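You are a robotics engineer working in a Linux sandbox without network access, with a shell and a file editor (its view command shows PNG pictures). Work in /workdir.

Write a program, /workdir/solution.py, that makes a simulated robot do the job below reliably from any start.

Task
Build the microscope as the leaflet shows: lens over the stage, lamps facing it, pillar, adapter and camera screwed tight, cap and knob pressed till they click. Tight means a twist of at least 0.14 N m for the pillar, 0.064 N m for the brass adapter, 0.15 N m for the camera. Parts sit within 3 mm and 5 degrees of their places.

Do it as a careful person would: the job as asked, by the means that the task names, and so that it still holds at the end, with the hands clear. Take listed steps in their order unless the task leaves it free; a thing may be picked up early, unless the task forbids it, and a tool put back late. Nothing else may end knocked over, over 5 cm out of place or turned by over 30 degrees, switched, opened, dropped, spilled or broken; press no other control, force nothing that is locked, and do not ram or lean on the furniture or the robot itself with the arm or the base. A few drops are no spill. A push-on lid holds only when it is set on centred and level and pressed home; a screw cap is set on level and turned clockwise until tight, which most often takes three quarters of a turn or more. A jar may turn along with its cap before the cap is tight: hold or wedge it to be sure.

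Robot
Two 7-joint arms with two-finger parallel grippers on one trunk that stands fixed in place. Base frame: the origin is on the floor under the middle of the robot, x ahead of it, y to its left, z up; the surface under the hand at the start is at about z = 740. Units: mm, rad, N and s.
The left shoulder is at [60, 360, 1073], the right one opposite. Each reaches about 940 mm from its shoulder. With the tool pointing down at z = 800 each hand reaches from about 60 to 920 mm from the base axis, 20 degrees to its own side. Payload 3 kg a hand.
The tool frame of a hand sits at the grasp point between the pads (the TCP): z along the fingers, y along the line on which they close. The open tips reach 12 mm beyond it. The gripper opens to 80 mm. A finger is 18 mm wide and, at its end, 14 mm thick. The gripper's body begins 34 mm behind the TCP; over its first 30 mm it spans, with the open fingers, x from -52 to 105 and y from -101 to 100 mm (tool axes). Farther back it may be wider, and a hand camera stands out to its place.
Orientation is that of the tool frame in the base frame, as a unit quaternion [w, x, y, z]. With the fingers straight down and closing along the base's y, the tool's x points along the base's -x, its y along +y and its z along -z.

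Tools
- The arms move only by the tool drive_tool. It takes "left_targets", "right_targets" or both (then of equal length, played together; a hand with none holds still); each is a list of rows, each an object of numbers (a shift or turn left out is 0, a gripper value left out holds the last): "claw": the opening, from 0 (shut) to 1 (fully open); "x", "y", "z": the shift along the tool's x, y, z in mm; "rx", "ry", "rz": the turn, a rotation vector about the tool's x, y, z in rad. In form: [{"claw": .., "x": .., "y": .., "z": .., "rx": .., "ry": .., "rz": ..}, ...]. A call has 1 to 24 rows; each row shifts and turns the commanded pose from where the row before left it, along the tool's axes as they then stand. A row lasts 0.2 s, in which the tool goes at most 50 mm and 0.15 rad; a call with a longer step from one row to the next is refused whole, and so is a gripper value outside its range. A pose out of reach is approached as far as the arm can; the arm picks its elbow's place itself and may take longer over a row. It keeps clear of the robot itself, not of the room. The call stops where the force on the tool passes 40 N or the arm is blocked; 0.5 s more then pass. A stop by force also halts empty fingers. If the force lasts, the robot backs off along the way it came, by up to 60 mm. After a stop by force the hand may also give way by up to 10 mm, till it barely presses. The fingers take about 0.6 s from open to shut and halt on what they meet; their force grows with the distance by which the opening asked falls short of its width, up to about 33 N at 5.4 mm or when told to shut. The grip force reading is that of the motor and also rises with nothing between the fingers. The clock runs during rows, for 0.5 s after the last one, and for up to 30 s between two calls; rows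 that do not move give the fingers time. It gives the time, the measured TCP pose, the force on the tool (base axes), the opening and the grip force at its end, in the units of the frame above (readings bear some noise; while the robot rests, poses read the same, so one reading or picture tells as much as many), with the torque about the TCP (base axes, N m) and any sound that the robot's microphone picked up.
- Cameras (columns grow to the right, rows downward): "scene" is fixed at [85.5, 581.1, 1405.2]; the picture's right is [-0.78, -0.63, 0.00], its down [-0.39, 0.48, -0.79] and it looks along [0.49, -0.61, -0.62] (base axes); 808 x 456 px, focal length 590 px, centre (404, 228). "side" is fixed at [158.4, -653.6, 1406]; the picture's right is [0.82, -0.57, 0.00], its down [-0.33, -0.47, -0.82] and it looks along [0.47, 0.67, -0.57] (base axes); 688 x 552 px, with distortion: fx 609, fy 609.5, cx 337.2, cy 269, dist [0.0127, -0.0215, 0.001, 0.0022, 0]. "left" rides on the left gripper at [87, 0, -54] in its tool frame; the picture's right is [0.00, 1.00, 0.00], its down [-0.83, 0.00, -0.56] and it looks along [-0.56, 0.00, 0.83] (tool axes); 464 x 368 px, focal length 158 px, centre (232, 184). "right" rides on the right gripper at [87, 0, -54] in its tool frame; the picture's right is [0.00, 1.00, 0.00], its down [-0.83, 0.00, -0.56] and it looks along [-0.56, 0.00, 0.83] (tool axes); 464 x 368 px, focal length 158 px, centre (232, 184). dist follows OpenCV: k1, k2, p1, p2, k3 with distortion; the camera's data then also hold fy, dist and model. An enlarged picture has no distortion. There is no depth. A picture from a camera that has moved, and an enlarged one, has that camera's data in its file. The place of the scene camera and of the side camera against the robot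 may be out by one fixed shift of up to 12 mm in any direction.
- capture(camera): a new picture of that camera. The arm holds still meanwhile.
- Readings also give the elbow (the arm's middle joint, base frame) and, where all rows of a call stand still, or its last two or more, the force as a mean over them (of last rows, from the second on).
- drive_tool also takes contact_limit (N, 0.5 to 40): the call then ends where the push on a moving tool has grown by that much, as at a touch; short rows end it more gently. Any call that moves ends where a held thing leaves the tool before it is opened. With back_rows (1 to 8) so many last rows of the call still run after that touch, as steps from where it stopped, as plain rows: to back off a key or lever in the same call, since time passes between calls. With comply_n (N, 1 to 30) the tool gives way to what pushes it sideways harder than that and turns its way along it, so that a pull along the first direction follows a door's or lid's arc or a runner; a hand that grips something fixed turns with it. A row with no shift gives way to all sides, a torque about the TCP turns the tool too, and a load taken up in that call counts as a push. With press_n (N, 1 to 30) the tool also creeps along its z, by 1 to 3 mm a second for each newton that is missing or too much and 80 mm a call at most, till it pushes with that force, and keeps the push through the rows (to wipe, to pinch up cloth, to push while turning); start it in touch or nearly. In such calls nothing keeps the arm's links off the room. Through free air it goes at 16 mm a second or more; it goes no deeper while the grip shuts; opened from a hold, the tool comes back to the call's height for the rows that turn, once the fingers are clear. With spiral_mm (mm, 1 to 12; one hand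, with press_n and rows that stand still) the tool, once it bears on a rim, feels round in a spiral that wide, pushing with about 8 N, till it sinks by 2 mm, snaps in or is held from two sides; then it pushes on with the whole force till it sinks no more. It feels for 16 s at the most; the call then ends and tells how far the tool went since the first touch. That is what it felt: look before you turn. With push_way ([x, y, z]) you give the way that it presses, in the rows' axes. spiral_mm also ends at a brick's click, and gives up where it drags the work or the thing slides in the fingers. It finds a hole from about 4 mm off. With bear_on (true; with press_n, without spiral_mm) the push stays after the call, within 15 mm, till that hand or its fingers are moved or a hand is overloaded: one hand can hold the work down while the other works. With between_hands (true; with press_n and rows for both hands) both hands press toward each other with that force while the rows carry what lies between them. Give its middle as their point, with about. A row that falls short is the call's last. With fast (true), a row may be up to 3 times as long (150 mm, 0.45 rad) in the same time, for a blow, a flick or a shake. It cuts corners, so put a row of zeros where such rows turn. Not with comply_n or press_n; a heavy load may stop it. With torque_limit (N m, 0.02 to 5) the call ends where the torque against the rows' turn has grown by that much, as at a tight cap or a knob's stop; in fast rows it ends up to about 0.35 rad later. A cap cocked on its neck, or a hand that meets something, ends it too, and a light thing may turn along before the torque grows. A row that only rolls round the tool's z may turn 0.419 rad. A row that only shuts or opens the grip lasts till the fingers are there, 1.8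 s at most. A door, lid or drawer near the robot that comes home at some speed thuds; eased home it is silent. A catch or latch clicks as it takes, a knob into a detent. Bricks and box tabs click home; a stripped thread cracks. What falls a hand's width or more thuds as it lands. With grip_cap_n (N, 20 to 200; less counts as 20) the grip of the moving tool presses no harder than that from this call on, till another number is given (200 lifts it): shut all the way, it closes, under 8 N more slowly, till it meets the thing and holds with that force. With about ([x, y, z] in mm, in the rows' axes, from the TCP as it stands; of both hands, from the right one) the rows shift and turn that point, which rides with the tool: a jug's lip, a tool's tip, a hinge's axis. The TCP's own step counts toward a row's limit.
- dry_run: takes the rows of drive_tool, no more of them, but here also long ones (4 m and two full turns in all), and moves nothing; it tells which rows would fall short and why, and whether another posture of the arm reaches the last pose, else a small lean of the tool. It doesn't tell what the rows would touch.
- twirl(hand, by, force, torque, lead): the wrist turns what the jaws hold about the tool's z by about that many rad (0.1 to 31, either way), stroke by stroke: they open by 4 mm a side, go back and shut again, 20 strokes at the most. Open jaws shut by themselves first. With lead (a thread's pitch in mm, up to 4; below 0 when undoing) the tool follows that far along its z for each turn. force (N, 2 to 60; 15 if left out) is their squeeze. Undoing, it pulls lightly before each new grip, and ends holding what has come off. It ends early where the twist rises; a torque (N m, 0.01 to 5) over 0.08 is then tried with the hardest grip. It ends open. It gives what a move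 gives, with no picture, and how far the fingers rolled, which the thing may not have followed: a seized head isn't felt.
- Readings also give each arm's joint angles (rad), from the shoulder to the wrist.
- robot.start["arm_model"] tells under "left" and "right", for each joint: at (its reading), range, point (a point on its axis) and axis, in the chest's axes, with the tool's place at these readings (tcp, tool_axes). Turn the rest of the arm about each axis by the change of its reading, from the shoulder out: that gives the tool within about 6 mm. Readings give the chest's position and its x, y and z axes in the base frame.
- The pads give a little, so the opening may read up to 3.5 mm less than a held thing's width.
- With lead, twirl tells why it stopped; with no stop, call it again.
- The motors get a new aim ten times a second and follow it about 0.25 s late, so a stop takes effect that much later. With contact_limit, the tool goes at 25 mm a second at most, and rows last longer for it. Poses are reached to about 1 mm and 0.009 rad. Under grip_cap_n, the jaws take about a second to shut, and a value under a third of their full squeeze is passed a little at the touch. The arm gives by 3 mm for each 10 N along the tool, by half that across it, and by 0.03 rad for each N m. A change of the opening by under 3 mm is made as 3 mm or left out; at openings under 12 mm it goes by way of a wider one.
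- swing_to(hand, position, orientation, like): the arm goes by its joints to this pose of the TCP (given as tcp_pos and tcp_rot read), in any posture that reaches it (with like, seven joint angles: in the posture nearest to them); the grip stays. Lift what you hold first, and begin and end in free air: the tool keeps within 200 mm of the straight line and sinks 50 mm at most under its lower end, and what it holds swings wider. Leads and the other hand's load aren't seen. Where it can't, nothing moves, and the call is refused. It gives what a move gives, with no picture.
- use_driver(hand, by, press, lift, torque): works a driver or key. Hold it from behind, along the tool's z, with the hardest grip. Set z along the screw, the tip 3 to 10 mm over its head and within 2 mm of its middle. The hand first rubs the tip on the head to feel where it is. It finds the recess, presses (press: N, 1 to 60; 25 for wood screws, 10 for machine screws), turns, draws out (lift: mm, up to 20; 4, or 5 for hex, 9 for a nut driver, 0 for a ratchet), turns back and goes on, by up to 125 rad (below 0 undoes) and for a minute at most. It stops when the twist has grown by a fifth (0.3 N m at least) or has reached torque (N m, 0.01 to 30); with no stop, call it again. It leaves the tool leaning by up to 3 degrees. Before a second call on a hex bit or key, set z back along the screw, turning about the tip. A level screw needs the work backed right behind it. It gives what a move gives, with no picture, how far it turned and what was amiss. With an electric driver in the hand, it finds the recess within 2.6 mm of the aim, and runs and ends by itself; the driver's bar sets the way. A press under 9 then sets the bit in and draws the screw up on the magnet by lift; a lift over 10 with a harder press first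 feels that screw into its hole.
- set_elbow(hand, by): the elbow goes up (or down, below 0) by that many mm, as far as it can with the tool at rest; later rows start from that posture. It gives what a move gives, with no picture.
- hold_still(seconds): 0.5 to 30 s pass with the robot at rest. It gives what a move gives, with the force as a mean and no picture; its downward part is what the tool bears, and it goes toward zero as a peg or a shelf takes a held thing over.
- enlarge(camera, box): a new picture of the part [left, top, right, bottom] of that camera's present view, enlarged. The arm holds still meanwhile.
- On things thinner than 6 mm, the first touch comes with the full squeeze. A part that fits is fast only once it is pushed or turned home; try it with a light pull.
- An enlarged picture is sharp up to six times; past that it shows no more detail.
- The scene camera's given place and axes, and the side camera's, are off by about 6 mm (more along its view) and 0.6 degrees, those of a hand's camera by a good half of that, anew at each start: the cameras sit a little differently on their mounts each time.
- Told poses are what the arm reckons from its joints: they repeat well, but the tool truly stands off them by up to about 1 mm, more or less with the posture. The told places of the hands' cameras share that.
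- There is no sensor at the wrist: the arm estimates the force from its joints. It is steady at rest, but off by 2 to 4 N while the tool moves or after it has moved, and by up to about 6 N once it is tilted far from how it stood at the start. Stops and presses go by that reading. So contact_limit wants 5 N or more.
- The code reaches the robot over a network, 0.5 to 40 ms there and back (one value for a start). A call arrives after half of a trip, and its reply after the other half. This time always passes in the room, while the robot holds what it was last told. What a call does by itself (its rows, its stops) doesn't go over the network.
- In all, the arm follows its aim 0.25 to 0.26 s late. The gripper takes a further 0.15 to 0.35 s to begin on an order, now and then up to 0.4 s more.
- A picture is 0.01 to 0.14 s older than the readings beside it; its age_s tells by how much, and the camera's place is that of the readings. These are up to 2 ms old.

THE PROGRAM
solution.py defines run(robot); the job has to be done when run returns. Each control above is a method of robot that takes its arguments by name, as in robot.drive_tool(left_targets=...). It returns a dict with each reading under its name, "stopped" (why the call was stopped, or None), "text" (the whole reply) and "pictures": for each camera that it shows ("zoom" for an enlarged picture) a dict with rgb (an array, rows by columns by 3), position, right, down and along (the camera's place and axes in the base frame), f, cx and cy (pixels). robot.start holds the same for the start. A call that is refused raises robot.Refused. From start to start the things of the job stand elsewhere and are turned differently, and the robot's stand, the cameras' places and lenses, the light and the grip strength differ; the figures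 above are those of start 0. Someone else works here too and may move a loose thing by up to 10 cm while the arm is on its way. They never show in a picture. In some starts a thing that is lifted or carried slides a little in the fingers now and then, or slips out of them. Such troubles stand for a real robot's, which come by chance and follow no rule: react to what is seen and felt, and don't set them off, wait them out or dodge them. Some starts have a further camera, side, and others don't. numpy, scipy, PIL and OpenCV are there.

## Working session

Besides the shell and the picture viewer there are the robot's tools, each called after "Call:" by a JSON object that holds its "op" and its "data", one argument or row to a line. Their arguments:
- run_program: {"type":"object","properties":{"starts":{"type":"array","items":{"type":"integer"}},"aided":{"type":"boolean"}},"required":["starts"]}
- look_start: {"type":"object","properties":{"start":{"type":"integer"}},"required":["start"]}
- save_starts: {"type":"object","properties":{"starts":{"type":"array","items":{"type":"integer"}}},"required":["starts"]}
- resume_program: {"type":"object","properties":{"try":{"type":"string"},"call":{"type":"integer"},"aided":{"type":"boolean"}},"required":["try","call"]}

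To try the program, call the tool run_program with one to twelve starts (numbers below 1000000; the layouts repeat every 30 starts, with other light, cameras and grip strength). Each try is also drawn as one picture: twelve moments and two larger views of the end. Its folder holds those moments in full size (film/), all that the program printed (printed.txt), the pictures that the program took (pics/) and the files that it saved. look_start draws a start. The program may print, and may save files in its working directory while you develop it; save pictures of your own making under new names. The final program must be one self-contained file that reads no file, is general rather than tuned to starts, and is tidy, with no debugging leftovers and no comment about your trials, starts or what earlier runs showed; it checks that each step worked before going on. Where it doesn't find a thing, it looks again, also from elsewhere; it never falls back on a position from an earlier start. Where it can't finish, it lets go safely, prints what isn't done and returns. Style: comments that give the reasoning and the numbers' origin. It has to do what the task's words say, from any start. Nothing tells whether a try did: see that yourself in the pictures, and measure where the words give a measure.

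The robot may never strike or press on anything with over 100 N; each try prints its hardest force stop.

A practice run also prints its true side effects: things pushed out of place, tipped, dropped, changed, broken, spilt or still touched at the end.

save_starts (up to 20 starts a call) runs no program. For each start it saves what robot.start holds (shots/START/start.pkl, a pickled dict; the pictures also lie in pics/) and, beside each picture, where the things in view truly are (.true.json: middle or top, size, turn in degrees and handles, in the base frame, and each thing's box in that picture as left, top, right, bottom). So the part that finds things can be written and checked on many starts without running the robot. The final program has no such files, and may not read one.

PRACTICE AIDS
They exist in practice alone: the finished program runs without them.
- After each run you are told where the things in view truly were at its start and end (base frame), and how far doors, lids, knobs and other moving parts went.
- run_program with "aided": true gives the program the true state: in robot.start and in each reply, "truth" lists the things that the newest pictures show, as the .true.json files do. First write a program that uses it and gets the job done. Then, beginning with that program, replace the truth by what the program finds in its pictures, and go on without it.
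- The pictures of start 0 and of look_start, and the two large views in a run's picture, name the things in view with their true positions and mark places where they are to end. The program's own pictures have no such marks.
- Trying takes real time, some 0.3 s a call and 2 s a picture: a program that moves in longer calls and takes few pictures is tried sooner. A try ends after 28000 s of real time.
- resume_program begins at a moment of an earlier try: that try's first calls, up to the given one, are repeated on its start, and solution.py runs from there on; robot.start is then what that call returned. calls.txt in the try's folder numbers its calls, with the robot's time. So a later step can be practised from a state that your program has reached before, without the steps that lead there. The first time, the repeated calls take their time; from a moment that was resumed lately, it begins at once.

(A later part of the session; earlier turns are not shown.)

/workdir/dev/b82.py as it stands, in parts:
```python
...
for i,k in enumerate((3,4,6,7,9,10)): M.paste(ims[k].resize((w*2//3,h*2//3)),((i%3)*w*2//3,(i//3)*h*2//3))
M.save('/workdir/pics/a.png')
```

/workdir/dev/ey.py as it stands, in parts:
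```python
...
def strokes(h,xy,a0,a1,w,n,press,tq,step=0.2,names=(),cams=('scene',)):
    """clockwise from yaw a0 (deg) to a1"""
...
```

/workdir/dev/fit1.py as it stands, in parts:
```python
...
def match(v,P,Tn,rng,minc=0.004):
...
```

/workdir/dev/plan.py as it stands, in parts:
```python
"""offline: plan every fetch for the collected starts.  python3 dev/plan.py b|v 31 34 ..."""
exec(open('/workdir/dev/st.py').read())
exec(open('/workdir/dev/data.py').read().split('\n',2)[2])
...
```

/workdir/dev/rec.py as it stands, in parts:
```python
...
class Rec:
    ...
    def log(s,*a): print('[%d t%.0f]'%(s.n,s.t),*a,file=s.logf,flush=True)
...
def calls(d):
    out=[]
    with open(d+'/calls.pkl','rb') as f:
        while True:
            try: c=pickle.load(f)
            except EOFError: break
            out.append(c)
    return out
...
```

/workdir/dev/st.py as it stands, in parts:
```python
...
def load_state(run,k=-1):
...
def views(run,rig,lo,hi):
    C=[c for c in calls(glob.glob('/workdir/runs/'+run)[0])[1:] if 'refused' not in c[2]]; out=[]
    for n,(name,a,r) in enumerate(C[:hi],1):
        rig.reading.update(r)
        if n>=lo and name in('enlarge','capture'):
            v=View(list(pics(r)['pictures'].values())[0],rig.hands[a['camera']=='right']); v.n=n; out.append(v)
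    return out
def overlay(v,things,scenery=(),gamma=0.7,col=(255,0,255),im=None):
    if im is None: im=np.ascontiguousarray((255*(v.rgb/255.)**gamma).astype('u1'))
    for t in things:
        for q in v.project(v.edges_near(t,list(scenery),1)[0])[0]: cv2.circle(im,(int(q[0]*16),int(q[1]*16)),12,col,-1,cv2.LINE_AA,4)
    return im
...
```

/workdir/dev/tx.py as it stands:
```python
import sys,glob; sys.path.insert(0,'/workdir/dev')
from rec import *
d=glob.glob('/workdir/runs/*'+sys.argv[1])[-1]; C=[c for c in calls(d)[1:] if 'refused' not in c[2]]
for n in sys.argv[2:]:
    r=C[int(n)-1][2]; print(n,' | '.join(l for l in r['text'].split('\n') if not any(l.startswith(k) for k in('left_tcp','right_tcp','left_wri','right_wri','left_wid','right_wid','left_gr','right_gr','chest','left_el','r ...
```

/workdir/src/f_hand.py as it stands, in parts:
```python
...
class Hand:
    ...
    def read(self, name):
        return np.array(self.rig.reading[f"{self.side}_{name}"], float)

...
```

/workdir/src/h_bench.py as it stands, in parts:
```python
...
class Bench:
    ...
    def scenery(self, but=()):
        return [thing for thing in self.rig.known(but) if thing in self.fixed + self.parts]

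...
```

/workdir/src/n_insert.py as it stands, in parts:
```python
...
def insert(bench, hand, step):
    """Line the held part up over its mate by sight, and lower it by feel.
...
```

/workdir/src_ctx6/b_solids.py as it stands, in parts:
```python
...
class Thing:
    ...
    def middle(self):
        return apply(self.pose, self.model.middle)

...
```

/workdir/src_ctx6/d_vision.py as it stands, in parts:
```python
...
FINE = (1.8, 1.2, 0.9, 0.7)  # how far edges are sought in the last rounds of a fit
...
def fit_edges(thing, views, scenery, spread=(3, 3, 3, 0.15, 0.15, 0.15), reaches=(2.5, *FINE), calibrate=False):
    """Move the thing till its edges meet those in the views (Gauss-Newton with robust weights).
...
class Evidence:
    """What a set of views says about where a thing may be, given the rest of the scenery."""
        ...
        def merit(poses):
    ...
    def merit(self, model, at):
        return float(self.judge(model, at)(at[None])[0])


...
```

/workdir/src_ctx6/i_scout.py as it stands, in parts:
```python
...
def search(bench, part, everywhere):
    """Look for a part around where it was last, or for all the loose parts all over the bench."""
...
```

```bash
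cd /workdir && python3 dev/cl.py 033_start97 1106 1178 | cut -c1-135
```

```text
1106 drive r 12 z0.17 rz1.57 torqu=0.22 | [628.7 -13.8 933.8] yaw59 ax [ 2.2 -0.6] F [-1.  1.  2.] T-0.12 w44.2 row  the torque grew by
1107 drive r 2 x-0.76 y-1.59 | [628.8 -15.  934.2] yaw59 ax [ 2.  -0.7] F [ 2.  0. -2.] T-0.08 w44.2  
1108 drive r 3 claw1.66 | [629.  -15.5 934.1] yaw59 ax [ 1.9 -0.8] F [ 1.  0. -1.] T-0.20 w47.2  
1109 hold_ l 0  | [ 400.2  499.3 1149.6] yaw90 ax [-0.1  0.1] F [-0.  1. -1.] T0.05 w70.0  
1110 drive r 1 claw1 | [629.  -15.5 934.2] yaw59 ax [ 1.9 -0.8] F [ 1.  0. -1.] T-0.22 w79.9  
1111 drive r 12 rz-1.57 | [628.8 -15.6 933.9] yaw149 ax [ 1.8 -0.9] F [ 0.  0. -0.] T0.02 w79.9  
1112 drive r 1 z0.98 | [628.7 -15.7 932.7] yaw149 ax [ 1.8 -0.8] F [0. 1. 2.] T0.05 w79.9  
1113 drive r 5 claw2.27 | [628.3 -15.3 932.8] yaw149 ax [ 1.8 -0.9] F [1. 1. 0.] T-0.20 w43.9  
1114 drive r 3  | [628.3 -15.3 932.8] yaw149 ax [ 1.9 -0.9] F [ 1.  1. -0.] T-0.22 w43.9  
1115 drive r 4 z7.2 | [628.3 -15.2 932.5] yaw149 ax [ 1.9 -0.9] F [-4. -1. 12.] T-0.21 w43.9  
1116 drive r 4 z5.78 | [628.5 -14.5 932.4] yaw149 ax [ 1.9 -0.9] F [-6. -2. 21.] T-0.20 w43.9  
1117 drive r 4 z2.22 | [628.6 -14.1 932.3] yaw149 ax [ 2.1 -0.7] F [-8. -2. 27.] T-0.19 w43.9  
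1118 drive r 14 z0.19 rz1.82 torqu=0.22 | [627.3 -12.  932.5] yaw135 ax [ 1.6 -0.7] F [-2. -2.  4.] T-0.01 w43.9 row  the torque grew b
1119 drive r 2 x1.65 y-3.43 | [627.1 -13.8 932.8] yaw136 ax [ 1.8 -0.6] F [-5.  4.  3.] T0.15 w43.9  
1120 drive r 3  | [627.1 -14.1 932.8] yaw136 ax [ 1.8 -0.7] F [-5.  3.  3.] T0.14 w43.9  
1121 drive r 4 z7.2 | [626.9 -13.9 932.6] yaw136 ax [ 1.8 -0.7] F [-10.   1.  15.] T0.10 w43.9  
1122 drive r 4 z5.9 | [627.1 -13.6 932.5] yaw136 ax [ 1.9 -0.6] F [-13.  -0.  24.] T0.10 w43.9  
1123 drive r 4 z2.21 | [627.2 -12.7 932.2] yaw136 ax [ 2.1 -0.5] F [-15.  -1.  29.] T0.10 w43.6  
1124 drive r 12 z0.17 rz1.58 torqu=0.22 | [627.3 -10.9 932. ] yaw45 ax [ 2.6 -0.6] F [-11.   6.  26.] T0.00 w43.6  
1125 drive r 2 z-15.01 | [627.9 -15.2 932.4] yaw45 ax [ 2.3 -0.8] F [-2.  2.  0.] T-0.09 w43.6  
1126 drive r 3 claw1.64 | [628.5 -16.1 931.7] yaw46 ax [ 2.2 -0.9] F [-1.  1. -0.] T-0.01 w46.9  
1127 hold_ l 0  | [ 400.   499.4 1149.7] yaw90 ax [-0.1  0.1] F [-1.  1. -2.] T0.16 w70.0  
1128 drive r 1 claw1 | [628.8 -16.  931.4] yaw46 ax [ 2.2 -0.9] F [-1.  1. -0.] T0.10 w79.9  
1129 drive r 12 rz-1.57 | [629.  -15.8 931.2] yaw136 ax [ 2.2 -1.2] F [ 2.  0. -2.] T-0.26 w79.9  
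1130 drive r 1 z-0.52 | [629.  -15.7 932.1] yaw135 ax [ 2.2 -1.2] F [ 0.  1. -2.] T-0.20 w79.9  
1131 drive r 5 claw2.27 | [629.2 -16.1 932.3] yaw135 ax [ 2. -1.] F [ 1.  0. -2.] T-0.10 w44.6  
1132 drive r 1 z2 | [629.3 -16.  932.2] yaw135 ax [ 2. -1.] F [ 1. -0.  1.] T-0.09 w44.6  
1133 drive r 12 z0.17 rz1.58 torqu=0.22 | [629.6 -15.5 931.5] yaw45 ax [ 2.1 -0.5] F [2. 3. 1.] T0.11 w44.2  
1134 drive r 2 z-0.98 | [629.5 -15.8 931.4] yaw45 ax [ 2.2 -0.7] F [2. 2. 1.] T0.10 w44.2  
1135 drive r 3 claw1.66 | [629.3 -16.1 930.8] yaw45 ax [ 1.9 -1. ] F [ 1.  0. -1.] T-0.01 w47.2  
1136 hold_ l 0  | [ 400.   499.4 1149.7] yaw90 ax [-0.1  0.1] F [ 0.  1. -2.] T0.03 w70.0  
1137 drive r 1 claw1 | [629.3 -16.1 930.8] yaw45 ax [ 1.9 -1. ] F [ 1. -0. -2.] T-0.01 w79.9  
1138 drive r 12 rz-1.57 | [628.9 -16.5 930.5] yaw135 ax [ 2.1 -1.2] F [ 2. -0. -0.] T0.08 w79.9  
1139 drive r 1 z-1.02 | [629.1 -16.6 931.9] yaw135 ax [ 2.  -1.3] F [ 3.  2. -2.] T0.07 w79.9  
1140 drive r 5 claw2.27 | [628.3 -15.9 932.1] yaw135 ax [ 2.2 -0.9] F [ 1.  1. -0.] T0.10 w43.9  
1141 drive r 1 z2 | [628.4 -15.9 931.9] yaw135 ax [ 2.2 -0.9] F [-2.  2.  4.] T0.11 w43.9  
1142 drive r 12 z0.17 rz1.57 torqu=0.22 | [628.2 -15.4 931.7] yaw45 ax [ 1.7 -1. ] F [-3.  2.  4.] T-0.08 w43.9  
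1143 drive r 2 z-1.4 | [628.2 -16.1 931.8] yaw45 ax [ 1.7 -1. ] F [-1.  2. -1.] T-0.06 w43.9  
1144 drive r 3 claw1.65 | [628.8 -16.2 931.9] yaw45 ax [ 2.1 -0.7] F [-0.  1.  0.] T0.00 w47.2  
1145 hold_ l 0  | [ 400.   499.4 1149.7] yaw90 ax [-0.1  0.1] F [ 0.  0. -2.] T0.05 w70.0  
1146 drive r 1 claw1 | [628.8 -16.2 931.9] yaw45 ax [ 2.1 -0.7] F [0. 1. 0.] T-0.01 w79.9  
1147 drive r 12 rz-1.57 | [629.1 -16.6 931.3] yaw136 ax [ 2. -1.] F [ 1.  0. -0.] T-0.08 w79.9  
1148 drive r 1 z-0.6 | [629.  -16.5 931.4] yaw135 ax [ 2.1 -1. ] F [ 1.  0. -0.] T-0.07 w79.9  
1149 drive r 5 claw2.27 | [628.3 -15.8 931.6] yaw135 ax [ 2.1 -0.9] F [-0.  0.  0.] T0.02 w43.6  
1150 drive r 1 z2 | [628.2 -15.7 931.5] yaw135 ax [ 2.1 -1. ] F [ 0. -0.  3.] T0.00 w43.6  
1151 drive r 12 z0.17 rz1.57 torqu=0.22 | [628.2 -15.1 931.1] yaw45 ax [ 1.9 -0.9] F [-3.  2.  1.] T0.08 w43.6  
1152 drive r 2 z-0.97 | [628.2 -16.3 931.1] yaw45 ax [ 1.9 -0.9] F [-3.  3. -0.] T0.17 w43.6  
1153 drive r 3 claw1.64 | [629.  -16.3 931.4] yaw45 ax [ 2.1 -1. ] F [ 0.  0. -1.] T-0.12 w46.9  
1154 hold_ l 0  | [ 400.   499.4 1149.7] yaw90 ax [-0.1  0.1] F [-1. -0. -1.] T-0.06 w70.0  
1155 drive r 1 claw1 | [629.1 -16.2 931.2] yaw45 ax [ 2.1 -1. ] F [ 1.  0. -1.] T0.02 w79.9  
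1156 drive r 12 rz-1.57 | [628.5 -15.7 930.5] yaw135 ax [ 2.2 -1.1] F [-1. -1. -1.] T0.06 w79.9  
1157 drive r 1 z-1.03 | [628.8 -16.  931.8] yaw135 ax [ 2.2 -0.9] F [ 1. -0. -2.] T0.10 w79.9  
1158 drive r 5 claw2.27 | [628.8 -16.2 931.8] yaw135 ax [ 2.3 -1. ] F [ 1.  0. -2.] T0.07 w43.9  
1159 drive r 1 z2 | [628.8 -16.1 931.7] yaw135 ax [ 2.4 -0.9] F [ 0. -1.  1.] T0.05 w43.9  
1160 drive r 12 z0.17 rz1.57 torqu=0.22 | [628.5 -15.3 931.5] yaw45 ax [ 1.9 -1. ] F [-0.  2.  1.] T-0.16 w43.9  
1161 drive r 2 z-1.52 | [628.7 -15.7 931.7] yaw45 ax [ 1.9 -1.2] F [-1.  2. -1.] T-0.06 w43.9  
1162 drive r 3 claw1.65 | [628.7 -16.  931.8] yaw45 ax [ 2.  -0.9] F [-1. -0. -0.] T-0.26 w46.9  
1163 hold_ l 0  | [ 400.   499.4 1149.7] yaw90 ax [-0.1  0.1] F [-1. -0. -1.] T0.10 w70.0  
1164 drive r 1 claw1 | [628.7 -16.  931.7] yaw45 ax [ 1.8 -1. ] F [-1. -1.  0.] T-0.27 w79.9  
1165 drive r 12 rz-1.57 | [628.8 -16.1 931.9] yaw135 ax [ 2. -1.] F [ 2.  2. -2.] T0.06 w79.9  
1166 drive r 1 z-0.48 | [628.7 -16.2 931.9] yaw135 ax [ 2. -1.] F [ 2.  1. -2.] T0.12 w79.9  
1167 drive r 5 claw2.27 | [628.5 -15.6 932.3] yaw135 ax [ 1.9 -1.1] F [-0.  0. -1.] T-0.06 w43.9  
1168 drive r 1 z2 | [628.3 -15.7 932.1] yaw135 ax [ 2.  -0.9] F [-3.  0.  2.] T-0.07 w43.9  
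1169 drive r 12 z0.17 rz1.57 torqu=0.22 | [628.8 -15.2 932.1] yaw45 ax [ 2.3 -0.7] F [-1.  2.  1.] T0.10 w43.9  
1170 drive r 2 z-2.28 | [629.2 -16.4 932.1] yaw45 ax [ 2.1 -0.9] F [-0.  1. -2.] T-0.01 w43.9  
1171 drive r 3 claw1.65 | [629.  -15.9 932.1] yaw45 ax [ 2.3 -0.7] F [-0.  1. -2.] T-0.01 w46.9  
1172 hold_ l 0  | [ 400.   499.4 1149.7] yaw90 ax [-0.1  0.1] F [-1.  0. -2.] T0.12 w70.0  
1173 drive r 1 claw1 | [629.3 -16.3 932.2] yaw45 ax [ 2.2 -0.9] F [-1. -0. -2.] T-0.07 w79.9  
1174 drive r 12 rz-1.57 | [628.3 -16.4 932. ] yaw135 ax [ 2.1 -1.4] F [ 0. -0. -0.] T0.04 w79.9  
1175 drive r 1 z0.28 | [628.6 -16.2 932.4] yaw135 ax [ 2.1 -1.4] F [-0. -0. -0.] T-0.14 w79.9  
1176 drive r 5 claw2.27 | [628.5 -16.2 931.6] yaw135 ax [ 1.8 -1. ] F [-0. -0. -1.] T0.07 w0.0  
1177 drive r 2 x0.51 y-0.34 z0.23 | [628.5 -16.2 931.7] yaw135 ax [ 1.8 -1. ] F [ 0.  1. -1.] T0.08 w0.0  
1178 drive r 1 x-0.11 y-0.41 z-11.99 | [628.3 -16.1 943.4] yaw135 ax [ 1.9 -1. ] F [ 1.  1. -1.] T-0.05 w0.0  
```

```bash
cd /workdir && cat > dev/strokes.py <<'EOF'
"""python3 dev/strokes.py RUN : per screw call the strokes: angle done, P if pushed, * torque stop, ! force stop"""
import sys,glob,re; sys.path.insert(0,'/workdir/dev')
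from rec import *
from scipy.spatial.transform import Rotation as Ro
for d in sorted(glob.glob('/workdir/runs/'+sys.argv[1]+'*')):
    C=[c for c in calls(d)[1:] if 'refused' not in c[2]]; L=open(d+'/log.txt').read().split('\n')
    for i,l in enumerate(L):
        m=re.match(r'\[(\d+) .*\] screw (.) (\w+)',l)
        if not m or (len(sys.argv)>2 and m[3] not in sys.argv[2:]): continue
        s={'l':'left','r':'right'}[m[2]]; n=int(m[1])
        e=next((int(x[1:].split()[0]) for x in L[i+1:] if re.search('centre_lens|refit|Trouble',x)),len(C)); out=[]; tot=0
        for k in range(n,e):
            name,a,r=C[k]
            if 'torque_limit' in a:
                p=next(c[2] for c in C[k-1::-1] if s+'_tcp_rot' in c[2]); R=[Ro.from_quat(np.roll(x[s+'_tcp_rot'],-1)) for x in (p,r)]
                ang=np.degrees((R[0].inv()*R[1]).as_rotvec()[2]); tot+=ang; st=r['stopped'] or ''
                out.append('%s%.0f%s'%('P' if p[s+'_wrist_force'][2]>17 else '',ang,'*' if 'torque' in st else '!' if st else ''))
        print(d[-3:].strip('t'),m[2],m[3][:4],'%.1f'%(tot/360),' '.join(out))
EOF
python3 dev/strokes.py 033; python3 dev/strokes.py 032
```

```text
102 l pill 4.0 90 90 90 90 90 90 90 90 90 90 90 90 90 90 90 89 1* 13* 5*
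102 r adap 2.9 90 90 71* P90 90 25* P65 90 90 90 26* P64 90 50* P28! P3* P9*
102 r came 3.3 89 64* P11* P72* P34 90 90 83* P65* P32 89 90 89 30* P60 90 P89 P18* P4* P5*
104 l pill 4.0 90 90 90 90 90 90 90 90 90 90 90 90 90 90 90 75* 20* 1*
104 r adap 3.1 90 59* P31 89 90 90 90 90 49* P41 90 90 90 90 P15* P8* P7*
104 r came 3.1 89 90 21* P68 35* P55 14* P76 90 90 90 15* P76 90 46* P44 90 P15* P7* P4*
106 l pill 4.0 90 90 90 90 90 90 90 90 90 90 90 90 90 90 90 89 4* 9* 6*
106 l adap 4.6 90 90 23* P67 90 90 90 90 90 90 90 90 90 P20* P38! P32 P37! P7! P4! P16! P27 P90 P14* P76 P34* P56 P15* P71! P25* P7* P14*
106 r came 3.1 89 90 90 90 90 90 90 88* P92 90 90 91 P15* P3* P10*
112 l pill 4.1 90 90 90 90 90 90 90 90 90 90 90 90 90 90 90 89 12* 2* 7*
116 l pill 4.0 90 90 90 90 90 90 90 30* 60 83* 90 91 90 90 90 90 90 8* 6* 7*
116 r adap 3.3 91 90 90 91 91 91 90 91 91 91 91 90 P40* P39* P3* P6*
116 l came 4.1 90 90 46* P44 26* P31* P32 90 90 40* P50 90 91 62* P28 29* P61 61* P28 P21* P6* P62 P5! P17* P8* P22* P38 P5! P25* P11! P49 P11! P38! P7! P21* P23* P18* P1*
90 l pill 4.0 90 90 90 90 90 90 91 90 90 90 90 90 90 90 90 89* 2* 12*
91 l pill 4.0 90 90 90 90 90 90 90 90 90 90 90 90 90 90 90 82* 11* 5*
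93 l pill 4.0 90 90 90 90 90 90 90 90 90 90 90 90 90 90 90 83* 7* 8*
97 l pill 4.2 90 90 90 90 90 90 90 90 90 90 90 90 90 90 90 90 11* 4* 21* 8* 13*
97 r adap 2.7 13* P77 90 90 90 90 90 90 90 21* P51* P90 23* P37* P3* P16*
97 r came 3.0 90 90 90 90 90 76* P14* P90 90 90 90 90 90
98 l pill 4.1 90 20* 70 90 90 90 90 90 90 90 90 90 90 90 90 90 89 5* 19* 2*
99 l pill 4.0 90 90 90 90 90 90 90 90 90 90 90 90 90 90 90 90 2* 6* 7*
99 r adap 3.2 91 90 91 91 91 91 91 91 91 90 19* P72 91 P3* P23* P15* P4! P5*
99 r came 3.2 89 29* P61 90 90 90 90 90 90 90 90 90 89 P70* P16* P5*
64 l pill 4.0 90 90 90 90 90 90 90 90 90 90 90 90 90 90 90 90 11* 3* 4*
64 r adap 3.4 91 91 91 91 91 91 91 91 91 91 91 P91 P91 P8* P16* P5*
64 r came 3.0 90 90 90 90 90 P70* P110 P90 P90 P90 P25* P65 P89* P12* P5*
77 l pill 4.0 90 90 88* 90 90 90 90 90 90 90 90 90 90 90 90 77* 17* 5*
77 r adap 3.3 89 29* P61 90 90 90 90 90 90 90 90 90 90 P55* P34 P12* P3* P6! P5*
77 r came 3.1 91 90 90 90 90 28* P61 90 26* P64 91 90 P90 P90 P12* P4* P5*
82 l pill 4.0 90 90 90 90 90 90 90 90 90 90 90 90 90 90 90 89* 2* 7*
```

```bash
cd /workdir && python3 dev/cl.py 033_start106 886 907 | cut -c1-135;  python3 dev/tx.py 033_start106 894 | cut -c1-600
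```

```text
886 drive l 3  | [580.2  33.  888.6] yaw135 ax [ 1.6 -0.2] F [ 1. -0. -0.] T0.00 w32.8  
887 drive l 4 z7.2 | [580.7  32.9 888.3] yaw135 ax [ 1.7 -0.3] F [-5.  1. 13.] T0.03 w32.8  
888 drive l 4 z5.4 | [580.7  32.4 888.2] yaw135 ax [ 1.7 -0.2] F [-9.  3. 25.] T0.14 w32.8  
889 drive l 12 z0.17 rz1.57 torqu=0.22 | [580.9  32.6 888.4] yaw98 ax [2.1 0. ] F [-2. -1.  3.] T0.00 w32.8 row  the force on the tool 
890 drive l 2 x0.58 y1.65 | [580.6  34.  888.1] yaw98 ax [ 1.9 -0.3] F [ 0. -0.  3.] T-0.07 w32.8  
891 drive l 3  | [580.6  34.3 888.1] yaw98 ax [ 1.9 -0.2] F [1. 0. 3.] T-0.07 w32.8  
892 drive l 4 z7.2 | [580.6  33.7 887.8] yaw98 ax [ 2.1 -0.1] F [-5.  3. 17.] T0.13 w32.8  
893 drive l 4 z5.2 | [580.9  33.  887.8] yaw98 ax [ 2.1 -0.1] F [-8.  5. 27.] T0.19 w32.8  
894 drive l 7 z0.1 rz0.93 torqu=0.22 | [580.8  32.7 888. ] yaw92 ax [2.1 0. ] F [0. 1. 3.] T-0.02 w32.9 row  the force on the tool pass
895 drive l 2 x0.65 y1.47 | [580.9  33.3 888.1] yaw92 ax [ 2.  -0.2] F [-1.  0.  4.] T-0.06 w32.9  
896 drive l 3  | [580.9  33.4 888.1] yaw92 ax [ 1.9 -0.1] F [-1.  0.  4.] T-0.06 w32.9  
897 drive l 4 z7.2 | [580.9  32.8 887.8] yaw92 ax [2.1 0. ] F [-5.  3. 16.] T0.09 w32.9  
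898 drive l 4 z5.83 | [581.   32.7 887.7] yaw92 ax [ 2.1 -0.1] F [-9.  3. 26.] T0.11 w32.8  
899 drive l 4 z1.93 | [580.9  32.6 887.8] yaw92 ax [ 2.1 -0.1] F [-10.   3.  30.] T0.10 w32.8  
900 drive l 6 z0.09 rz0.82 torqu=0.22 | [581.4  32.5 888. ] yaw88 ax [1.9 0.1] F [-3. -1.  5.] T0.05 w32.9 row  the force on the tool p
901 drive l 2 x1.36 y1.6 | [580.8  33.8 888.3] yaw88 ax [ 2.1 -0.5] F [-1. -3.  4.] T-0.01 w32.9  
902 drive l 3  | [580.8  34.  888.3] yaw88 ax [ 2.1 -0.5] F [-1. -3.  4.] T0.00 w32.9  
903 drive l 4 z7.2 | [580.9  33.4 888. ] yaw88 ax [2.1 0.1] F [-4.  1. 16.] T0.14 w32.9  
904 drive l 4 z5.9 | [581.   32.9 887.8] yaw88 ax [2.3 0.1] F [-6.  3. 27.] T0.20 w32.8  
905 drive l 4 z1.31 | [581.2  32.7 887.8] yaw88 ax [2.3 0.1] F [-9.  2. 30.] T0.24 w32.8  
906 drive l 6 z0.08 rz0.75 torqu=0.22 | [581.8  33.1 888. ] yaw72 ax [2.9 0.1] F [-4.  1.  5.] T0.04 w32.9 row  the force on the tool p
907 drive l 2 x1.94 y0.49 | [581.6  33.6 888.3] yaw72 ax [ 2.3 -0.4] F [ 2. -1.  4.] T0.04 w32.9  
894 time: 1237.8 | left_joint angles: [0.391, 0.433, 0.18, 1.993, -0.148, 0.696, 0.698] | right_joint angles: [-0.25, -0.613, -0.117, 2.447, -0.066, 1.304, -0.326] | left joints allow a turn about the tool's z of: [4.887, -2.094] | stops so far: 3, the hardest at 40 N | stopped in row 3 (left hand): the force on the tool passed its limit at 40 N (the readings are from after the stop); the commanded pose is now the measured one
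```

```bash
cd /workdir && python3 - <<'EOF'
import sys,glob; sys.path.insert(0,'dev')
from rec import *
C=calls('runs/033_start114')[1:]
k=[i for i,c in enumerate(C) if 'refused' in c[2]]
np.set_printoptions(precision=2,suppress=True,linewidth=150)
for c in C[k[0]-3:k[0]+3]:
    print(c[0],{a:np.round(b,2).tolist() if a!='hand' else b for a,b in c[1].items() if a in('position','like','hand')}, c[2].get('left_tcp_pos'),c[2].get('left_joint angles'),c[2].get('right_tcp_pos'),c[2].get('refused'))
EOF
grep -c REFUSED runs/033*/log.txt | tr '\n' ' '; grep -h -B6 'fell' runs/033*/log.txt | cut -c1-150; grep -h -E '\] (adapter|camera|pillar): ' runs/033*/log.txt runs/032*/log.txt | awk '{print $3,$7}' | sort | tr '\n' ' '
```

```text
hold_still {} [467.5, 145.2, 789.9] [0.178, 0.377, 0.239, 2.442, -2.119, 0.328, -0.679] [400.2, -499.9, 1149.8] None
enlarge {} None None None None
drive_tool {} [467.7, 145.3, 794.5] [0.18, 0.363, 0.236, 2.447, -2.105, 0.321, -0.693] [400.2, -499.8, 1149.8] None
swing_to {'hand': 'left', 'position': [513.28, 222.51, 816.78], 'like': [0.25, 0.3, 0.12, 2.6, -2.67, 0.82, -3.2]} None None None it found no way there; nothing moved
swing_to {'hand': 'left', 'position': [514.86, 133.12, 818.95], 'like': [0.4, 0.36, 0.17, 2.49, -2.43, 0.85, -3.41]} None None None it found no way there; nothing moved
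swing_to {'hand': 'left', 'position': [514.86, 133.12, 818.95], 'like': [0.4, 0.36, 0.17, 2.49, -2.43, 0.85, -3.41]} None None None it found no way there; nothing moved
runs/033_start102/log.txt:0 runs/033_start104/log.txt:0 runs/033_start106/log.txt:0 runs/033_start112/log.txt:0 runs/033_start114/log.txt:14 runs/033_start116/log.txt:0 runs/033_start90/log.txt:0 runs/033_start91/log.txt:0 runs/033_start93/log.txt:0 runs/033_start97/log.txt:0 runs/033_start98/log.txt:0 runs/033_start99/log.txt:0 [631 t894] insert l sleeve [792.3 263.  790.2] t90
[636 t899]    ~ check_hold sleeve [-1.7 -0.8 -0.7] [-0.   0.3 -0.1] 0.88
[639 t901]    ~ check_hold sleeve [-0.1 -0.1 -0.2] [ 0.1 -0.2 -0. ] 0.89
[640 t901]    ~ refit pillar [-0.3 -0.4 -0. ] [-0.  0.  0.] 0.91
[643 t911]    ! l [671.7  -9.6 867.6] F [-3.  1. -4.] w34.8 stopped in row 16 (left hand): the force on the tool changed by as muc 
[644 t933]    ! l [672.2 -10.4 829.4] F [-8. 11.  6.] w34.4  
[644 t933] Trouble: the left hand fell 38 mm short of its aim.
adapter: 0.1 adapter: 0.2 adapter: 0.4 adapter: 0.4 adapter: 0.6 adapter: 0.6 adapter: 1.0 adapter: 1.0 camera: -0.2 camera: -0.8 camera: -0.9 camera: -1.0 camera: -1.1 camera: -1.2 camera: -1.4 camera: -1.5 camera: -1.7 camera: -1.8 pillar: -0.0 pillar: -0.0 pillar: -0.0 pillar: -0.1 pillar: -0.1 pillar: -0.1 pillar: -0.2 pillar: -0.2 pillar: -0.3 pillar: -0.3 pillar: -0.3 pillar: -0.3 pillar: -0.6 pillar: 0.1 
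```

```bash
cd /workdir && sed -n '/===== lamp/,/===== pillar/p' runs/033_start102/log.txt | grep -v '~ ' | cut -c1-140 | head -50; sed -n '/===== disc/,/===== lamp/p' runs/033_start104/log.txt | cut -c1-140
```

```text
[133 t180] ===== lamp cpu40
[143 t194] locate lamp [ 492.2 -164.   756.6] t90 -> 
[143 t194] take lamp [ 492.2 -164.   756.6] t90 r tilt90 z23 lean0 yaw-249 o14 c2.0
[154 t212] hand_over r tilt90 z23 lean49 yaw-270 o14 c0.8 l tilt0 z55 lean49 yaw-159 o14 c0.6
[160 t217] take lamp [560.  -15.4 893.7] t50 l tilt0 z55 lean49 yaw-159 o14 c0.6
[174 t241] insert l lamp [559.7 -15.6 894.3] t49
[183 t251] lower l lamp [629.3  37.  796. ] t0 0.00 -> 1.00
[197 t264] lamp: 0.3 mm aside, 0.2 mm above, 1.0 degrees off its seat (0.79)
[197 t264] ===== lamp cpu44
[206 t278] locate lamp [ 509.2 -323.9  757.2] t105 -> 
[206 t278] make_room lamp [ 509.2 -323.9  757.2] t105
[212 t300] locate knob [ 502.5 -324.2  756. ] t82 -> 
[212 t300] drag lamp [ 509.2 -323.9  757.2] t105 r tilt0 z23 lean0 yaw0 o14 c0.0
[219 t313]    ! r [ 509.2 -323.6  778.4] F [ 1. -1. -0.] w0.0 stopped in row 4 (right hand): the force on the tool changed by as muc 
[220 t316]    ! r [ 537.4 -316.7  760.6] F [-0. -1. -0.] w5.8 stopped in row 16 (right hand): the force on the tool passed its limit 
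[220 t316] Trouble: the right hand ran into something.
[220 t316] ===== lamp cpu65
[227 t324] locate lamp [ 508.  -331.1  755.2] t102 -> 
[227 t324] make_room lamp [ 508.  -331.1  755.2] t102
[233 t347] locate knob [ 499.7 -331.9  756.6] t89 -> 
[233 t347] Trouble: there is no way to take the lamp.
[233 t347] ===== lamp cpu81
[239 t359] locate lamp [ 507.6 -331.5  755. ] t102 -> 
[239 t359] make_room lamp [ 507.6 -331.5  755. ] t102
[246 t377] locate knob [ 510.2 -345.6  748. ] t52 -> 
[246 t377] drag lamp [ 507.6 -331.5  755. ] t102 r tilt0 z25 lean0 yaw0 o14 c0.0
[253 t393]    ! r [ 508.2 -330.6  780.2] F [ 1. -2.  2.] w0.0 stopped in row 3 (right hand): the force on the tool changed by as muc 
[254 t396]    ! r [ 503.6 -310.8  778.5] F [ 2. -7.  8.] w0.5  
[262 t404] locate lamp [ 504.6 -316.8  756. ] t90 -> 
[262 t404] take lamp [ 504.6 -316.8  756. ] t90 r tilt90 z23 lean1 yaw-78 o14 c0.0
[273 t423] hand_over r tilt90 z23 lean28 yaw-270 o14 c0.5 l tilt0 z55 lean62 yaw0 o14 c1.6
[278 t431] take lamp [559.8 -14.6 893.5] t62 l tilt0 z55 lean62 yaw0 o14 c1.6
[292 t451] insert l lamp [559.3 -14.5 894.1] t62
[302 t461] lower l lamp [629.7 -66.7 795.6] t0 0.00 -> 1.00
[315 t473] lamp: 1.7 mm aside, 0.5 mm above, 3.6 degrees off its seat (0.77)
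[315 t473] ===== knob cpu104
[324 t486] locate knob [ 537.9 -312.4  770.4] t81 -> 
[324 t486] take knob [ 537.9 -312.4  770.4] t81 r tilt105 z10 lean28 yaw-88 o14 c0.3
[328 t501] Trouble: the knob is not where it was.
[328 t501] ===== knob cpu111
[335 t509] locate knob [ 574.3 -344.8  750.2] t51 -> 
[335 t509] take knob [ 574.3 -344.8  750.2] t51 r tilt45 z16 lean6 yaw88 o14 c0.0
[343 t525] Trouble: the fingers closed on something other than the knob.
[343 t525] ===== knob cpu118
[350 t532] search knob [ 574.4 -343.8  751. ] t51
[359 t544] search knob None
[421 t625] locate knob [497.7 267.8 756.9] t1 -> 
[421 t625] take knob [497.7 267.8 756.9] t1 l tilt0 z16 lean1 yaw3 o14 c0.0
[432 t643] insert l knob [496.8 268.6 788.5] t1
[441 t654]    ! l [581.6  39.3 783.6] F [-0. -0.  2.] w20.9 stopped in row 7 (left hand): the force on the tool changed by as much 
[95 t106] ===== disc cpu34
[101 t143] locate disc [491.5 124.8 762.1] t2 -> 
[101 t143] take disc [491.5 124.8 762.1] t2 l tilt0 z18 lean2 yaw5 o14 c0.0
[105 t150]    ~ glance disc [0.3 0.1 0.1] [-0.  -0.1  0. ] 0.93
[112 t158]    ~ check_hold disc [ 0.3 -0.1 -0.3] [ 0.1 -0.7 -0. ] 0.94
[112 t158] insert l disc [492.  125.6 793.7] t1
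[116 t162]    ~ check_hold disc [-0.2  1.3 -0.8] [ 0.6 -0.1 -0.1] 0.92
[119 t164]    ~ check_hold disc [-0.1  0.5 -0.3] [ 0.3 -0.3  0.1] 0.80
[120 t164]    ~ refit foot [-0.7  0.3  0.1] [-0.  -0.   0.1] 0.82
[122 t166]    ! l [579.2 -15.8 780.3] F [-1.  2.  0.] w56.6 stopped in row 6 (left hand): the force on the tool changed by as much 
[122 t166] lower l disc [578.9 -14.4 766.1] t0 0.00 -> 1.00
[135 t178]    ~ refit foot [ 0.2 -0.5  0.2] [ 0.   0.  -0.1] 0.82
[135 t178] disc: 0.4 mm aside, 2.6 mm above, 2.9 degrees off its seat (0.90)
[135 t178] Trouble: the disc is not in its place.
[135 t178] ===== disc cpu38
[145 t192] locate disc [580.1 -15.7 766.2] t2 -> 
[145 t192] regrip disc [580.1 -15.7 766.2] t2
[145 t192] take disc [580.1 -15.7 766.2] t2 r tilt0 z18 lean2 yaw36 o14 c0.0
[149 t201]    ~ glance disc [-0.1  0.1  0. ] [-0.  0. -0.] 0.95
[153 t207]    ! r [579.7 -15.4 778.5] F [-0.  0.  2.] w56.6 stopped in row 1 (right hand): the force on the tool changed by as muc 
[153 t207] lower r disc [580.  -15.6 766.1] t2 0.00 -> 1.00
[166 t219]    ~ refit foot [ 1.3 -0.  -0.1] [-0. -0. -0.] 0.78
[166 t219] disc: 0.1 mm aside, 0.5 mm above, 0.1 degrees off its seat (0.96)
[166 t219] ===== lamp cpu43
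```

```bash
cd /workdir && cat > /tmp/t.py <<'EOF'
exec(open('/workdir/dev/st.py').read())
from PIL import Image
run='033_start102'
rig,B,steps=load_state(run,0)
print({p.name:(None if p.pose is None else p.middle.round().tolist()) for p in B.parts})
ims=[]
for k,lo,hi in ((328,315,324),(343,328,335)):
    rig,B,steps=load_state(run,k); kn=[p for p in B.parts if p.name=='knob'][0]
    V=views(run,rig,lo,hi); kn.astray=False
    ev=Evidence(V,B.scenery(but=[kn])); p=kn.pose
    print(kn.middle.round(),'merit %.2f'%ev.merit(kn.model,kn.pose),fit_edges(kn,V,B.scenery(but=[kn]),np.repeat([.1,.01],3),FINE))
    ims+=[overlay(v,[kn]) for v in V]
Image.fromarray(np.hstack([cv2.resize(i,(348,276)) for i in ims])).save('/workdir/pics/a.png')
EOF
python3 /tmp/t.py; cat src/d_vision.py | sed -n 1,175p
```

```text
{'camera': [625.0, -151.0, 770.0], 'cap': [813.0, -299.0, 746.0], 'adapter': [809.0, -234.0, 761.0], 'focus arm': [626.0, 289.0, 765.0], 'pillar': [743.0, 115.0, 837.0], 'disc': [543.0, 125.0, 761.0], 'lens': [512.0, -40.0, 784.0], 'sleeve': [868.0, 216.0, 775.0], 'lamp': [492.0, -163.0, 757.0], 'knob': [507.0, -344.0, 753.0]}
[ 538. -312.  770.] merit -0.08 (0.7713343735926672, 11.0)
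[ 574. -344.  751.] merit -1.52 (0.014542424438344722, 46.666666666666664)
# ----------------------------------------------------------------------------
# Pictures
# ----------------------------------------------------------------------------

# The materials as Gaussians in log(red / green), log(blue / green) and log(brightness against the white foot):
# colour, mean, spread. Glossy black and bare metal mirror the blue board, and the board has deep shadows.
MATERIALS = [
    (BOARD, (-0.56, 0.40, -0.38), (0.05, 0.035, 0.22)), (MAT, (-0.48, -0.16, -0.65), (0.06, 0.045, 0.3)),
    (BOARD, (-0.53, 0.40, -0.95), (0.08, 0.055, 0.3)),
    (BLACK, (-0.04, 0.06, -1.50), (0.06, 0.06, 0.33)), (BLACK, (-0.20, 0.15, -1.70), (0.12, 0.12, 0.28)),
    (LIGHT, (-0.01, 0.02, -0.25), (0.045, 0.05, 0.3)), (LIGHT, (-0.20, 0.16, -0.35), (0.11, 0.1, 0.22)),
    (BLUE, (-0.70, 0.73, -0.55), (0.22, 0.11, 0.35)), (BLUE, (-0.42, 0.55, -0.45), (0.08, 0.08, 0.3)),
    (RED, (1.05, -0.05, -0.40), (0.25, 0.12, 0.45)), (RED, (0.60, 0.12, -0.90), (0.25, 0.13, 0.4)),
    (GOLD, (0.12, -1.08, -0.60), (0.2, 0.25, 0.6))]


def camera_pose(picture):
    axes = np.column_stack([picture["right"], picture["down"], picture["along"]])
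    return pose(picture["position"], Rotation.from_matrix(axes).as_matrix())


class View:
    """A hand camera's picture, with the arms as they stood when it was taken."""

    def __init__(self, picture, hand):
        self.hand, self.told, self.rgb = hand, camera_pose(picture), picture["rgb"]
        self.f, self.centre = picture["f"], np.array([picture["cx"], picture["cy"]]) - 0.5
        self.size = np.array(self.rgb.shape[1::-1])
        self.arms = hand.body() + hand.other.body()
        self.smooth = cv2.GaussianBlur(self.rgb.astype(np.float32), (0, 0), 0.9)
        self.layers = {}

    @property
    def pose(self):
        return self.told @ self.hand.mount

    @property
    def eye(self):
        return self.pose[:3, 3]

    def project(self, points):
        """Pixels and depths."""
        local = apply(inverse(self.pose), points)
        depth = np.maximum(local[..., 2:], 1.0)
        return self.centre + self.f * local[..., :2] / depth, depth[..., 0]

    def inside(self, pixels, border=0):
        return ((pixels > border) & (pixels < self.size - 1 - border)).all(-1)

    def chances(self):
        """For every second pixel, the chance of each colour. The board and the mat serve as grey cards."""
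        logs = np.log(self.smooth[::2, ::2] + 3.5)
        hues = np.dstack([logs[..., 0] - logs[..., 1], logs[..., 2] - logs[..., 1], logs.max(2)])
        cards = [hues - np.float32(mean) for _, mean, _ in MATERIALS[:2]]
        cards = np.vstack([card[np.hypot(card[..., 0], card[..., 1]) < 0.15] for card in cards])
        if len(cards) > 0.05 * hues[..., 0].size:
            self.hand.cast = np.median(cards, axis=0)
        likelihoods = np.zeros((MIXED, *hues.shape[:2]), np.float32)
        for colour, mean, spread in MATERIALS:
            offs = (hues - np.float32(self.hand.cast + mean)) / np.float32(spread)
            likelihoods[colour] += np.exp(-0.5 * np.einsum("ijk,ijk->ij", offs, offs)) / np.prod(spread)
        chances = likelihoods / (likelihoods.sum(0) + 1.0)  # 1 stands for all the colours that are none of these
        chances[[BLACK, LIGHT]] += 0.15 * chances[[LIGHT, BLACK]]  # glare makes black light, and shade white dark
        return chances

    def _layer(self, thing):
        """The thing's distance and colour along the ray of every fourth pixel; kept while it stays in place."""
        if thing not in self.layers or not np.array_equal(self.layers[thing][0], thing.pose):
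            grid = np.dstack(np.meshgrid(*[np.arange(0, n, 4) for n in self.size]))
            back = inverse(thing.pose)
            rays = unit(np.dstack([(grid - self.centre) / self.f, np.ones(grid.shape[:2])]))
            rays, eye = rays @ (back @ self.pose)[:3, :3].T, apply(back, self.eye)
            near = np.linalg.norm(np.cross(rays, thing.model.middle - eye), axis=2) < thing.model.radius
            entries = thing.model.entries(eye + HOUSING * rays[near], 2000 * rays[near])
            distance, colour = np.full(near.shape, np.inf, np.float32), np.full(near.shape, MIXED)
            distance[near] = HOUSING + 2000 * entries.min(0)
            colour[near] = np.array([solid.colour for solid in thing.model.solids])[entries.argmin(0)]
            self.layers[thing] = thing.pose.copy(), distance, colour
        return self.layers[thing][1:]

    def gains(self, scenery):
        """For every second pixel: how much better each colour explains it than the scenery does (a log ratio),
        and how far the scenery is. Where an arm is in the way, that distance is 0."""
        def grown(mask, by):
            mask = cv2.resize(mask.astype(np.uint8), self.chances.shape[:0:-1], interpolation=cv2.INTER_NEAREST)
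            return cv2.dilate(mask, np.ones((by, by), np.uint8))

        arms = np.min([self._layer(thing)[0] for thing in self.arms], axis=0)
        distance, explained = np.full(arms.shape, np.inf, np.float32), 0.25
        if scenery:
            distances, colours = map(np.array, zip(*map(self._layer, scenery)))
            distance, colours = distances.min(0), np.take_along_axis(colours, distances.argmin(0)[None], 0)[0]
            rivals = [*self.chances, np.maximum(self.chances[LIGHT], 0.2)]
            explained = np.max([grown(colours == colour, 3) * rival for colour, rival in enumerate(rivals)], axis=0)
        distance = cv2.resize(distance, self.chances.shape[:0:-1], interpolation=cv2.INTER_NEAREST)
        distance[grown(arms < 140, 7) > 0] = 0  # the own fingers, blurred and only roughly modelled
        distance[grown(np.isfinite(arms) & (arms >= 140), 1) > 0] = 0
        return np.log((self.chances + 0.05) / (explained + 0.05)).astype(np.float32), distance

    def edges_near(self, thing, scenery, reach):
        """For the thing's edges in sight, the picture's edges within reach (mm) of them.

        Gives the points; for each the direction in which a shift shows, the gap in mm
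        along it, and how clear the edge is (0 to 1); and which points are outline.
        """
        step = max(1.5, thing.model.radius / 25)
        points, tangents, shows, outline = thing.model.edges(apply(inverse(thing.pose), self.eye), step)
        points, tangents = apply(thing.pose, points), tangents @ thing.pose[:3, :3].T
        pixels, depth = self.project(points)
        shows &= self.inside(pixels, 4)
        shows[shows] = ~hidden(points[shows], self.eye, [t for t in scenery + self.arms if t is not thing])
        points, pixels, scale = points[shows], pixels[shows], self.f / depth[shows]
        if not len(points):
            return points, points, scale, scale, outline[shows]
        along = unit(self.project(points + 0.1 * tangents[shows])[0] - pixels)
        across = along[:, ::-1] * [-1, 1]
        half = int(np.clip(math.ceil(reach * np.median(scale)), 2, 40))
        offsets = np.arange(-half - 2, half + 3)
        grid = (pixels[:, None, None] + np.arange(-2, 3)[:, None, None] * along[:, None, None]
                + offsets[:, None] * across[:, None, None]).astype(np.float32).reshape(len(points), -1, 2)
        profile = cv2.remap(self.smooth, grid, None, cv2.INTER_LINEAR, borderMode=cv2.BORDER_REPLICATE)
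        profile = profile.reshape(len(points), 5, -1, 3).mean(1)
        slope = np.linalg.norm(profile[:, 2:] - profile[:, :-2], axis=2) / 2
        before, here, after = slope[:, :-2], slope[:, 1:-1], slope[:, 2:]
        # Grain grows with the brightness, so an edge is judged against that.
        level = here / (1.2 + 0.02 * profile[:, 2:-2].mean(2))
        merit = (here >= before) * (here >= after) * np.sqrt(np.minimum(level, 6))
        merit *= np.exp(-(offsets[2:-2] / half) ** 2)
        pick = np.arange(len(points)), merit.argmax(1)
        a, b, c = before[pick], here[pick], after[pick]
        found = pick[1] - half + np.clip(0.5 * (a - c) / np.minimum(a - 2 * b + c, -1e-6), -0.5, 0.5)
        clarity = np.clip((level[pick] - 0.6) / 1.4, 0, 1) * (merit[pick] > 0)
        ways = np.column_stack([across, -(across * (pixels - self.centre)).sum(1) / self.f]) @ self.pose[:3, :3].T
        return points, ways, found / scale, clarity, outline[shows]


POSTURE_ERROR = 0.5   # by how much an arm's told pose differs from posture to posture
EDGE_ERROR = 0.14     # of a thing's place in one picture; its samples are not independent
FINE = (1.8, 1.2, 0.9, 0.7)  # how far edges are sought in the last rounds of a fit


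def likely_changes(spread):
    return np.diag(spread) if np.ndim(spread) == 1 else spread


def fit_edges(thing, views, scenery, spread=(3, 3, 3, 0.15, 0.15, 0.15), reaches=(2.5, *FINE), calibrate=False):
    """Move the thing till its edges meet those in the views (Gauss-Newton with robust weights).

    The spread (three shifts, three turns) tells how far it is likely to be off; as a matrix, its columns are the
    likely changes. Each view may be shifted by its arm's error. With calibrate, the mounts of the cameras are found
    as well. Gives the share of the edges that were met, and their number in a view.
    """
    hands = sorted({view.hand for view in views}, key=lambda hand: hand.side) if calibrate else []
    changes = likely_changes(spread)
    sigmas = np.r_[np.ones(6), [POSTURE_ERROR] * 3 * len(views), np.repeat((4, 0.01) * len(hands), 3)]
    state, first = np.zeros(len(sigmas)), thing.pose
    mounts = [hand.mount for hand in hands]
    for reach in reaches:
        rows, gaps, clarities = [], [], []
        for i, view in enumerate(views):
            shift, told = slice(6 + 3 * i, 9 + 3 * i), view.told
            view.told = shifted(told, state[shift])
            points, ways, gap, clarity, _ = view.edges_near(thing, scenery, reach)
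            row = np.zeros((len(points), len(state)))
            row[:, :6], row[:, shift] = np.hstack([ways, np.cross(points - thing.middle, ways)]) @ changes, -ways
            if calibrate:
                column = len(state) - 6 * (len(hands) - hands.index(view.hand))
                levers = np.cross(points - view.eye, ways)
                row[:, column:column + 6] = -np.hstack([ways @ view.pose[:3, :3], levers @ view.pose[:3, :3]])
            view.told = told
            rows.append(row)
            gaps.append(gap)
            clarities.append(clarity)
        weights = np.concatenate([clarity / max(len(clarity), 60) for clarity in clarities]) / EDGE_ERROR ** 2
```

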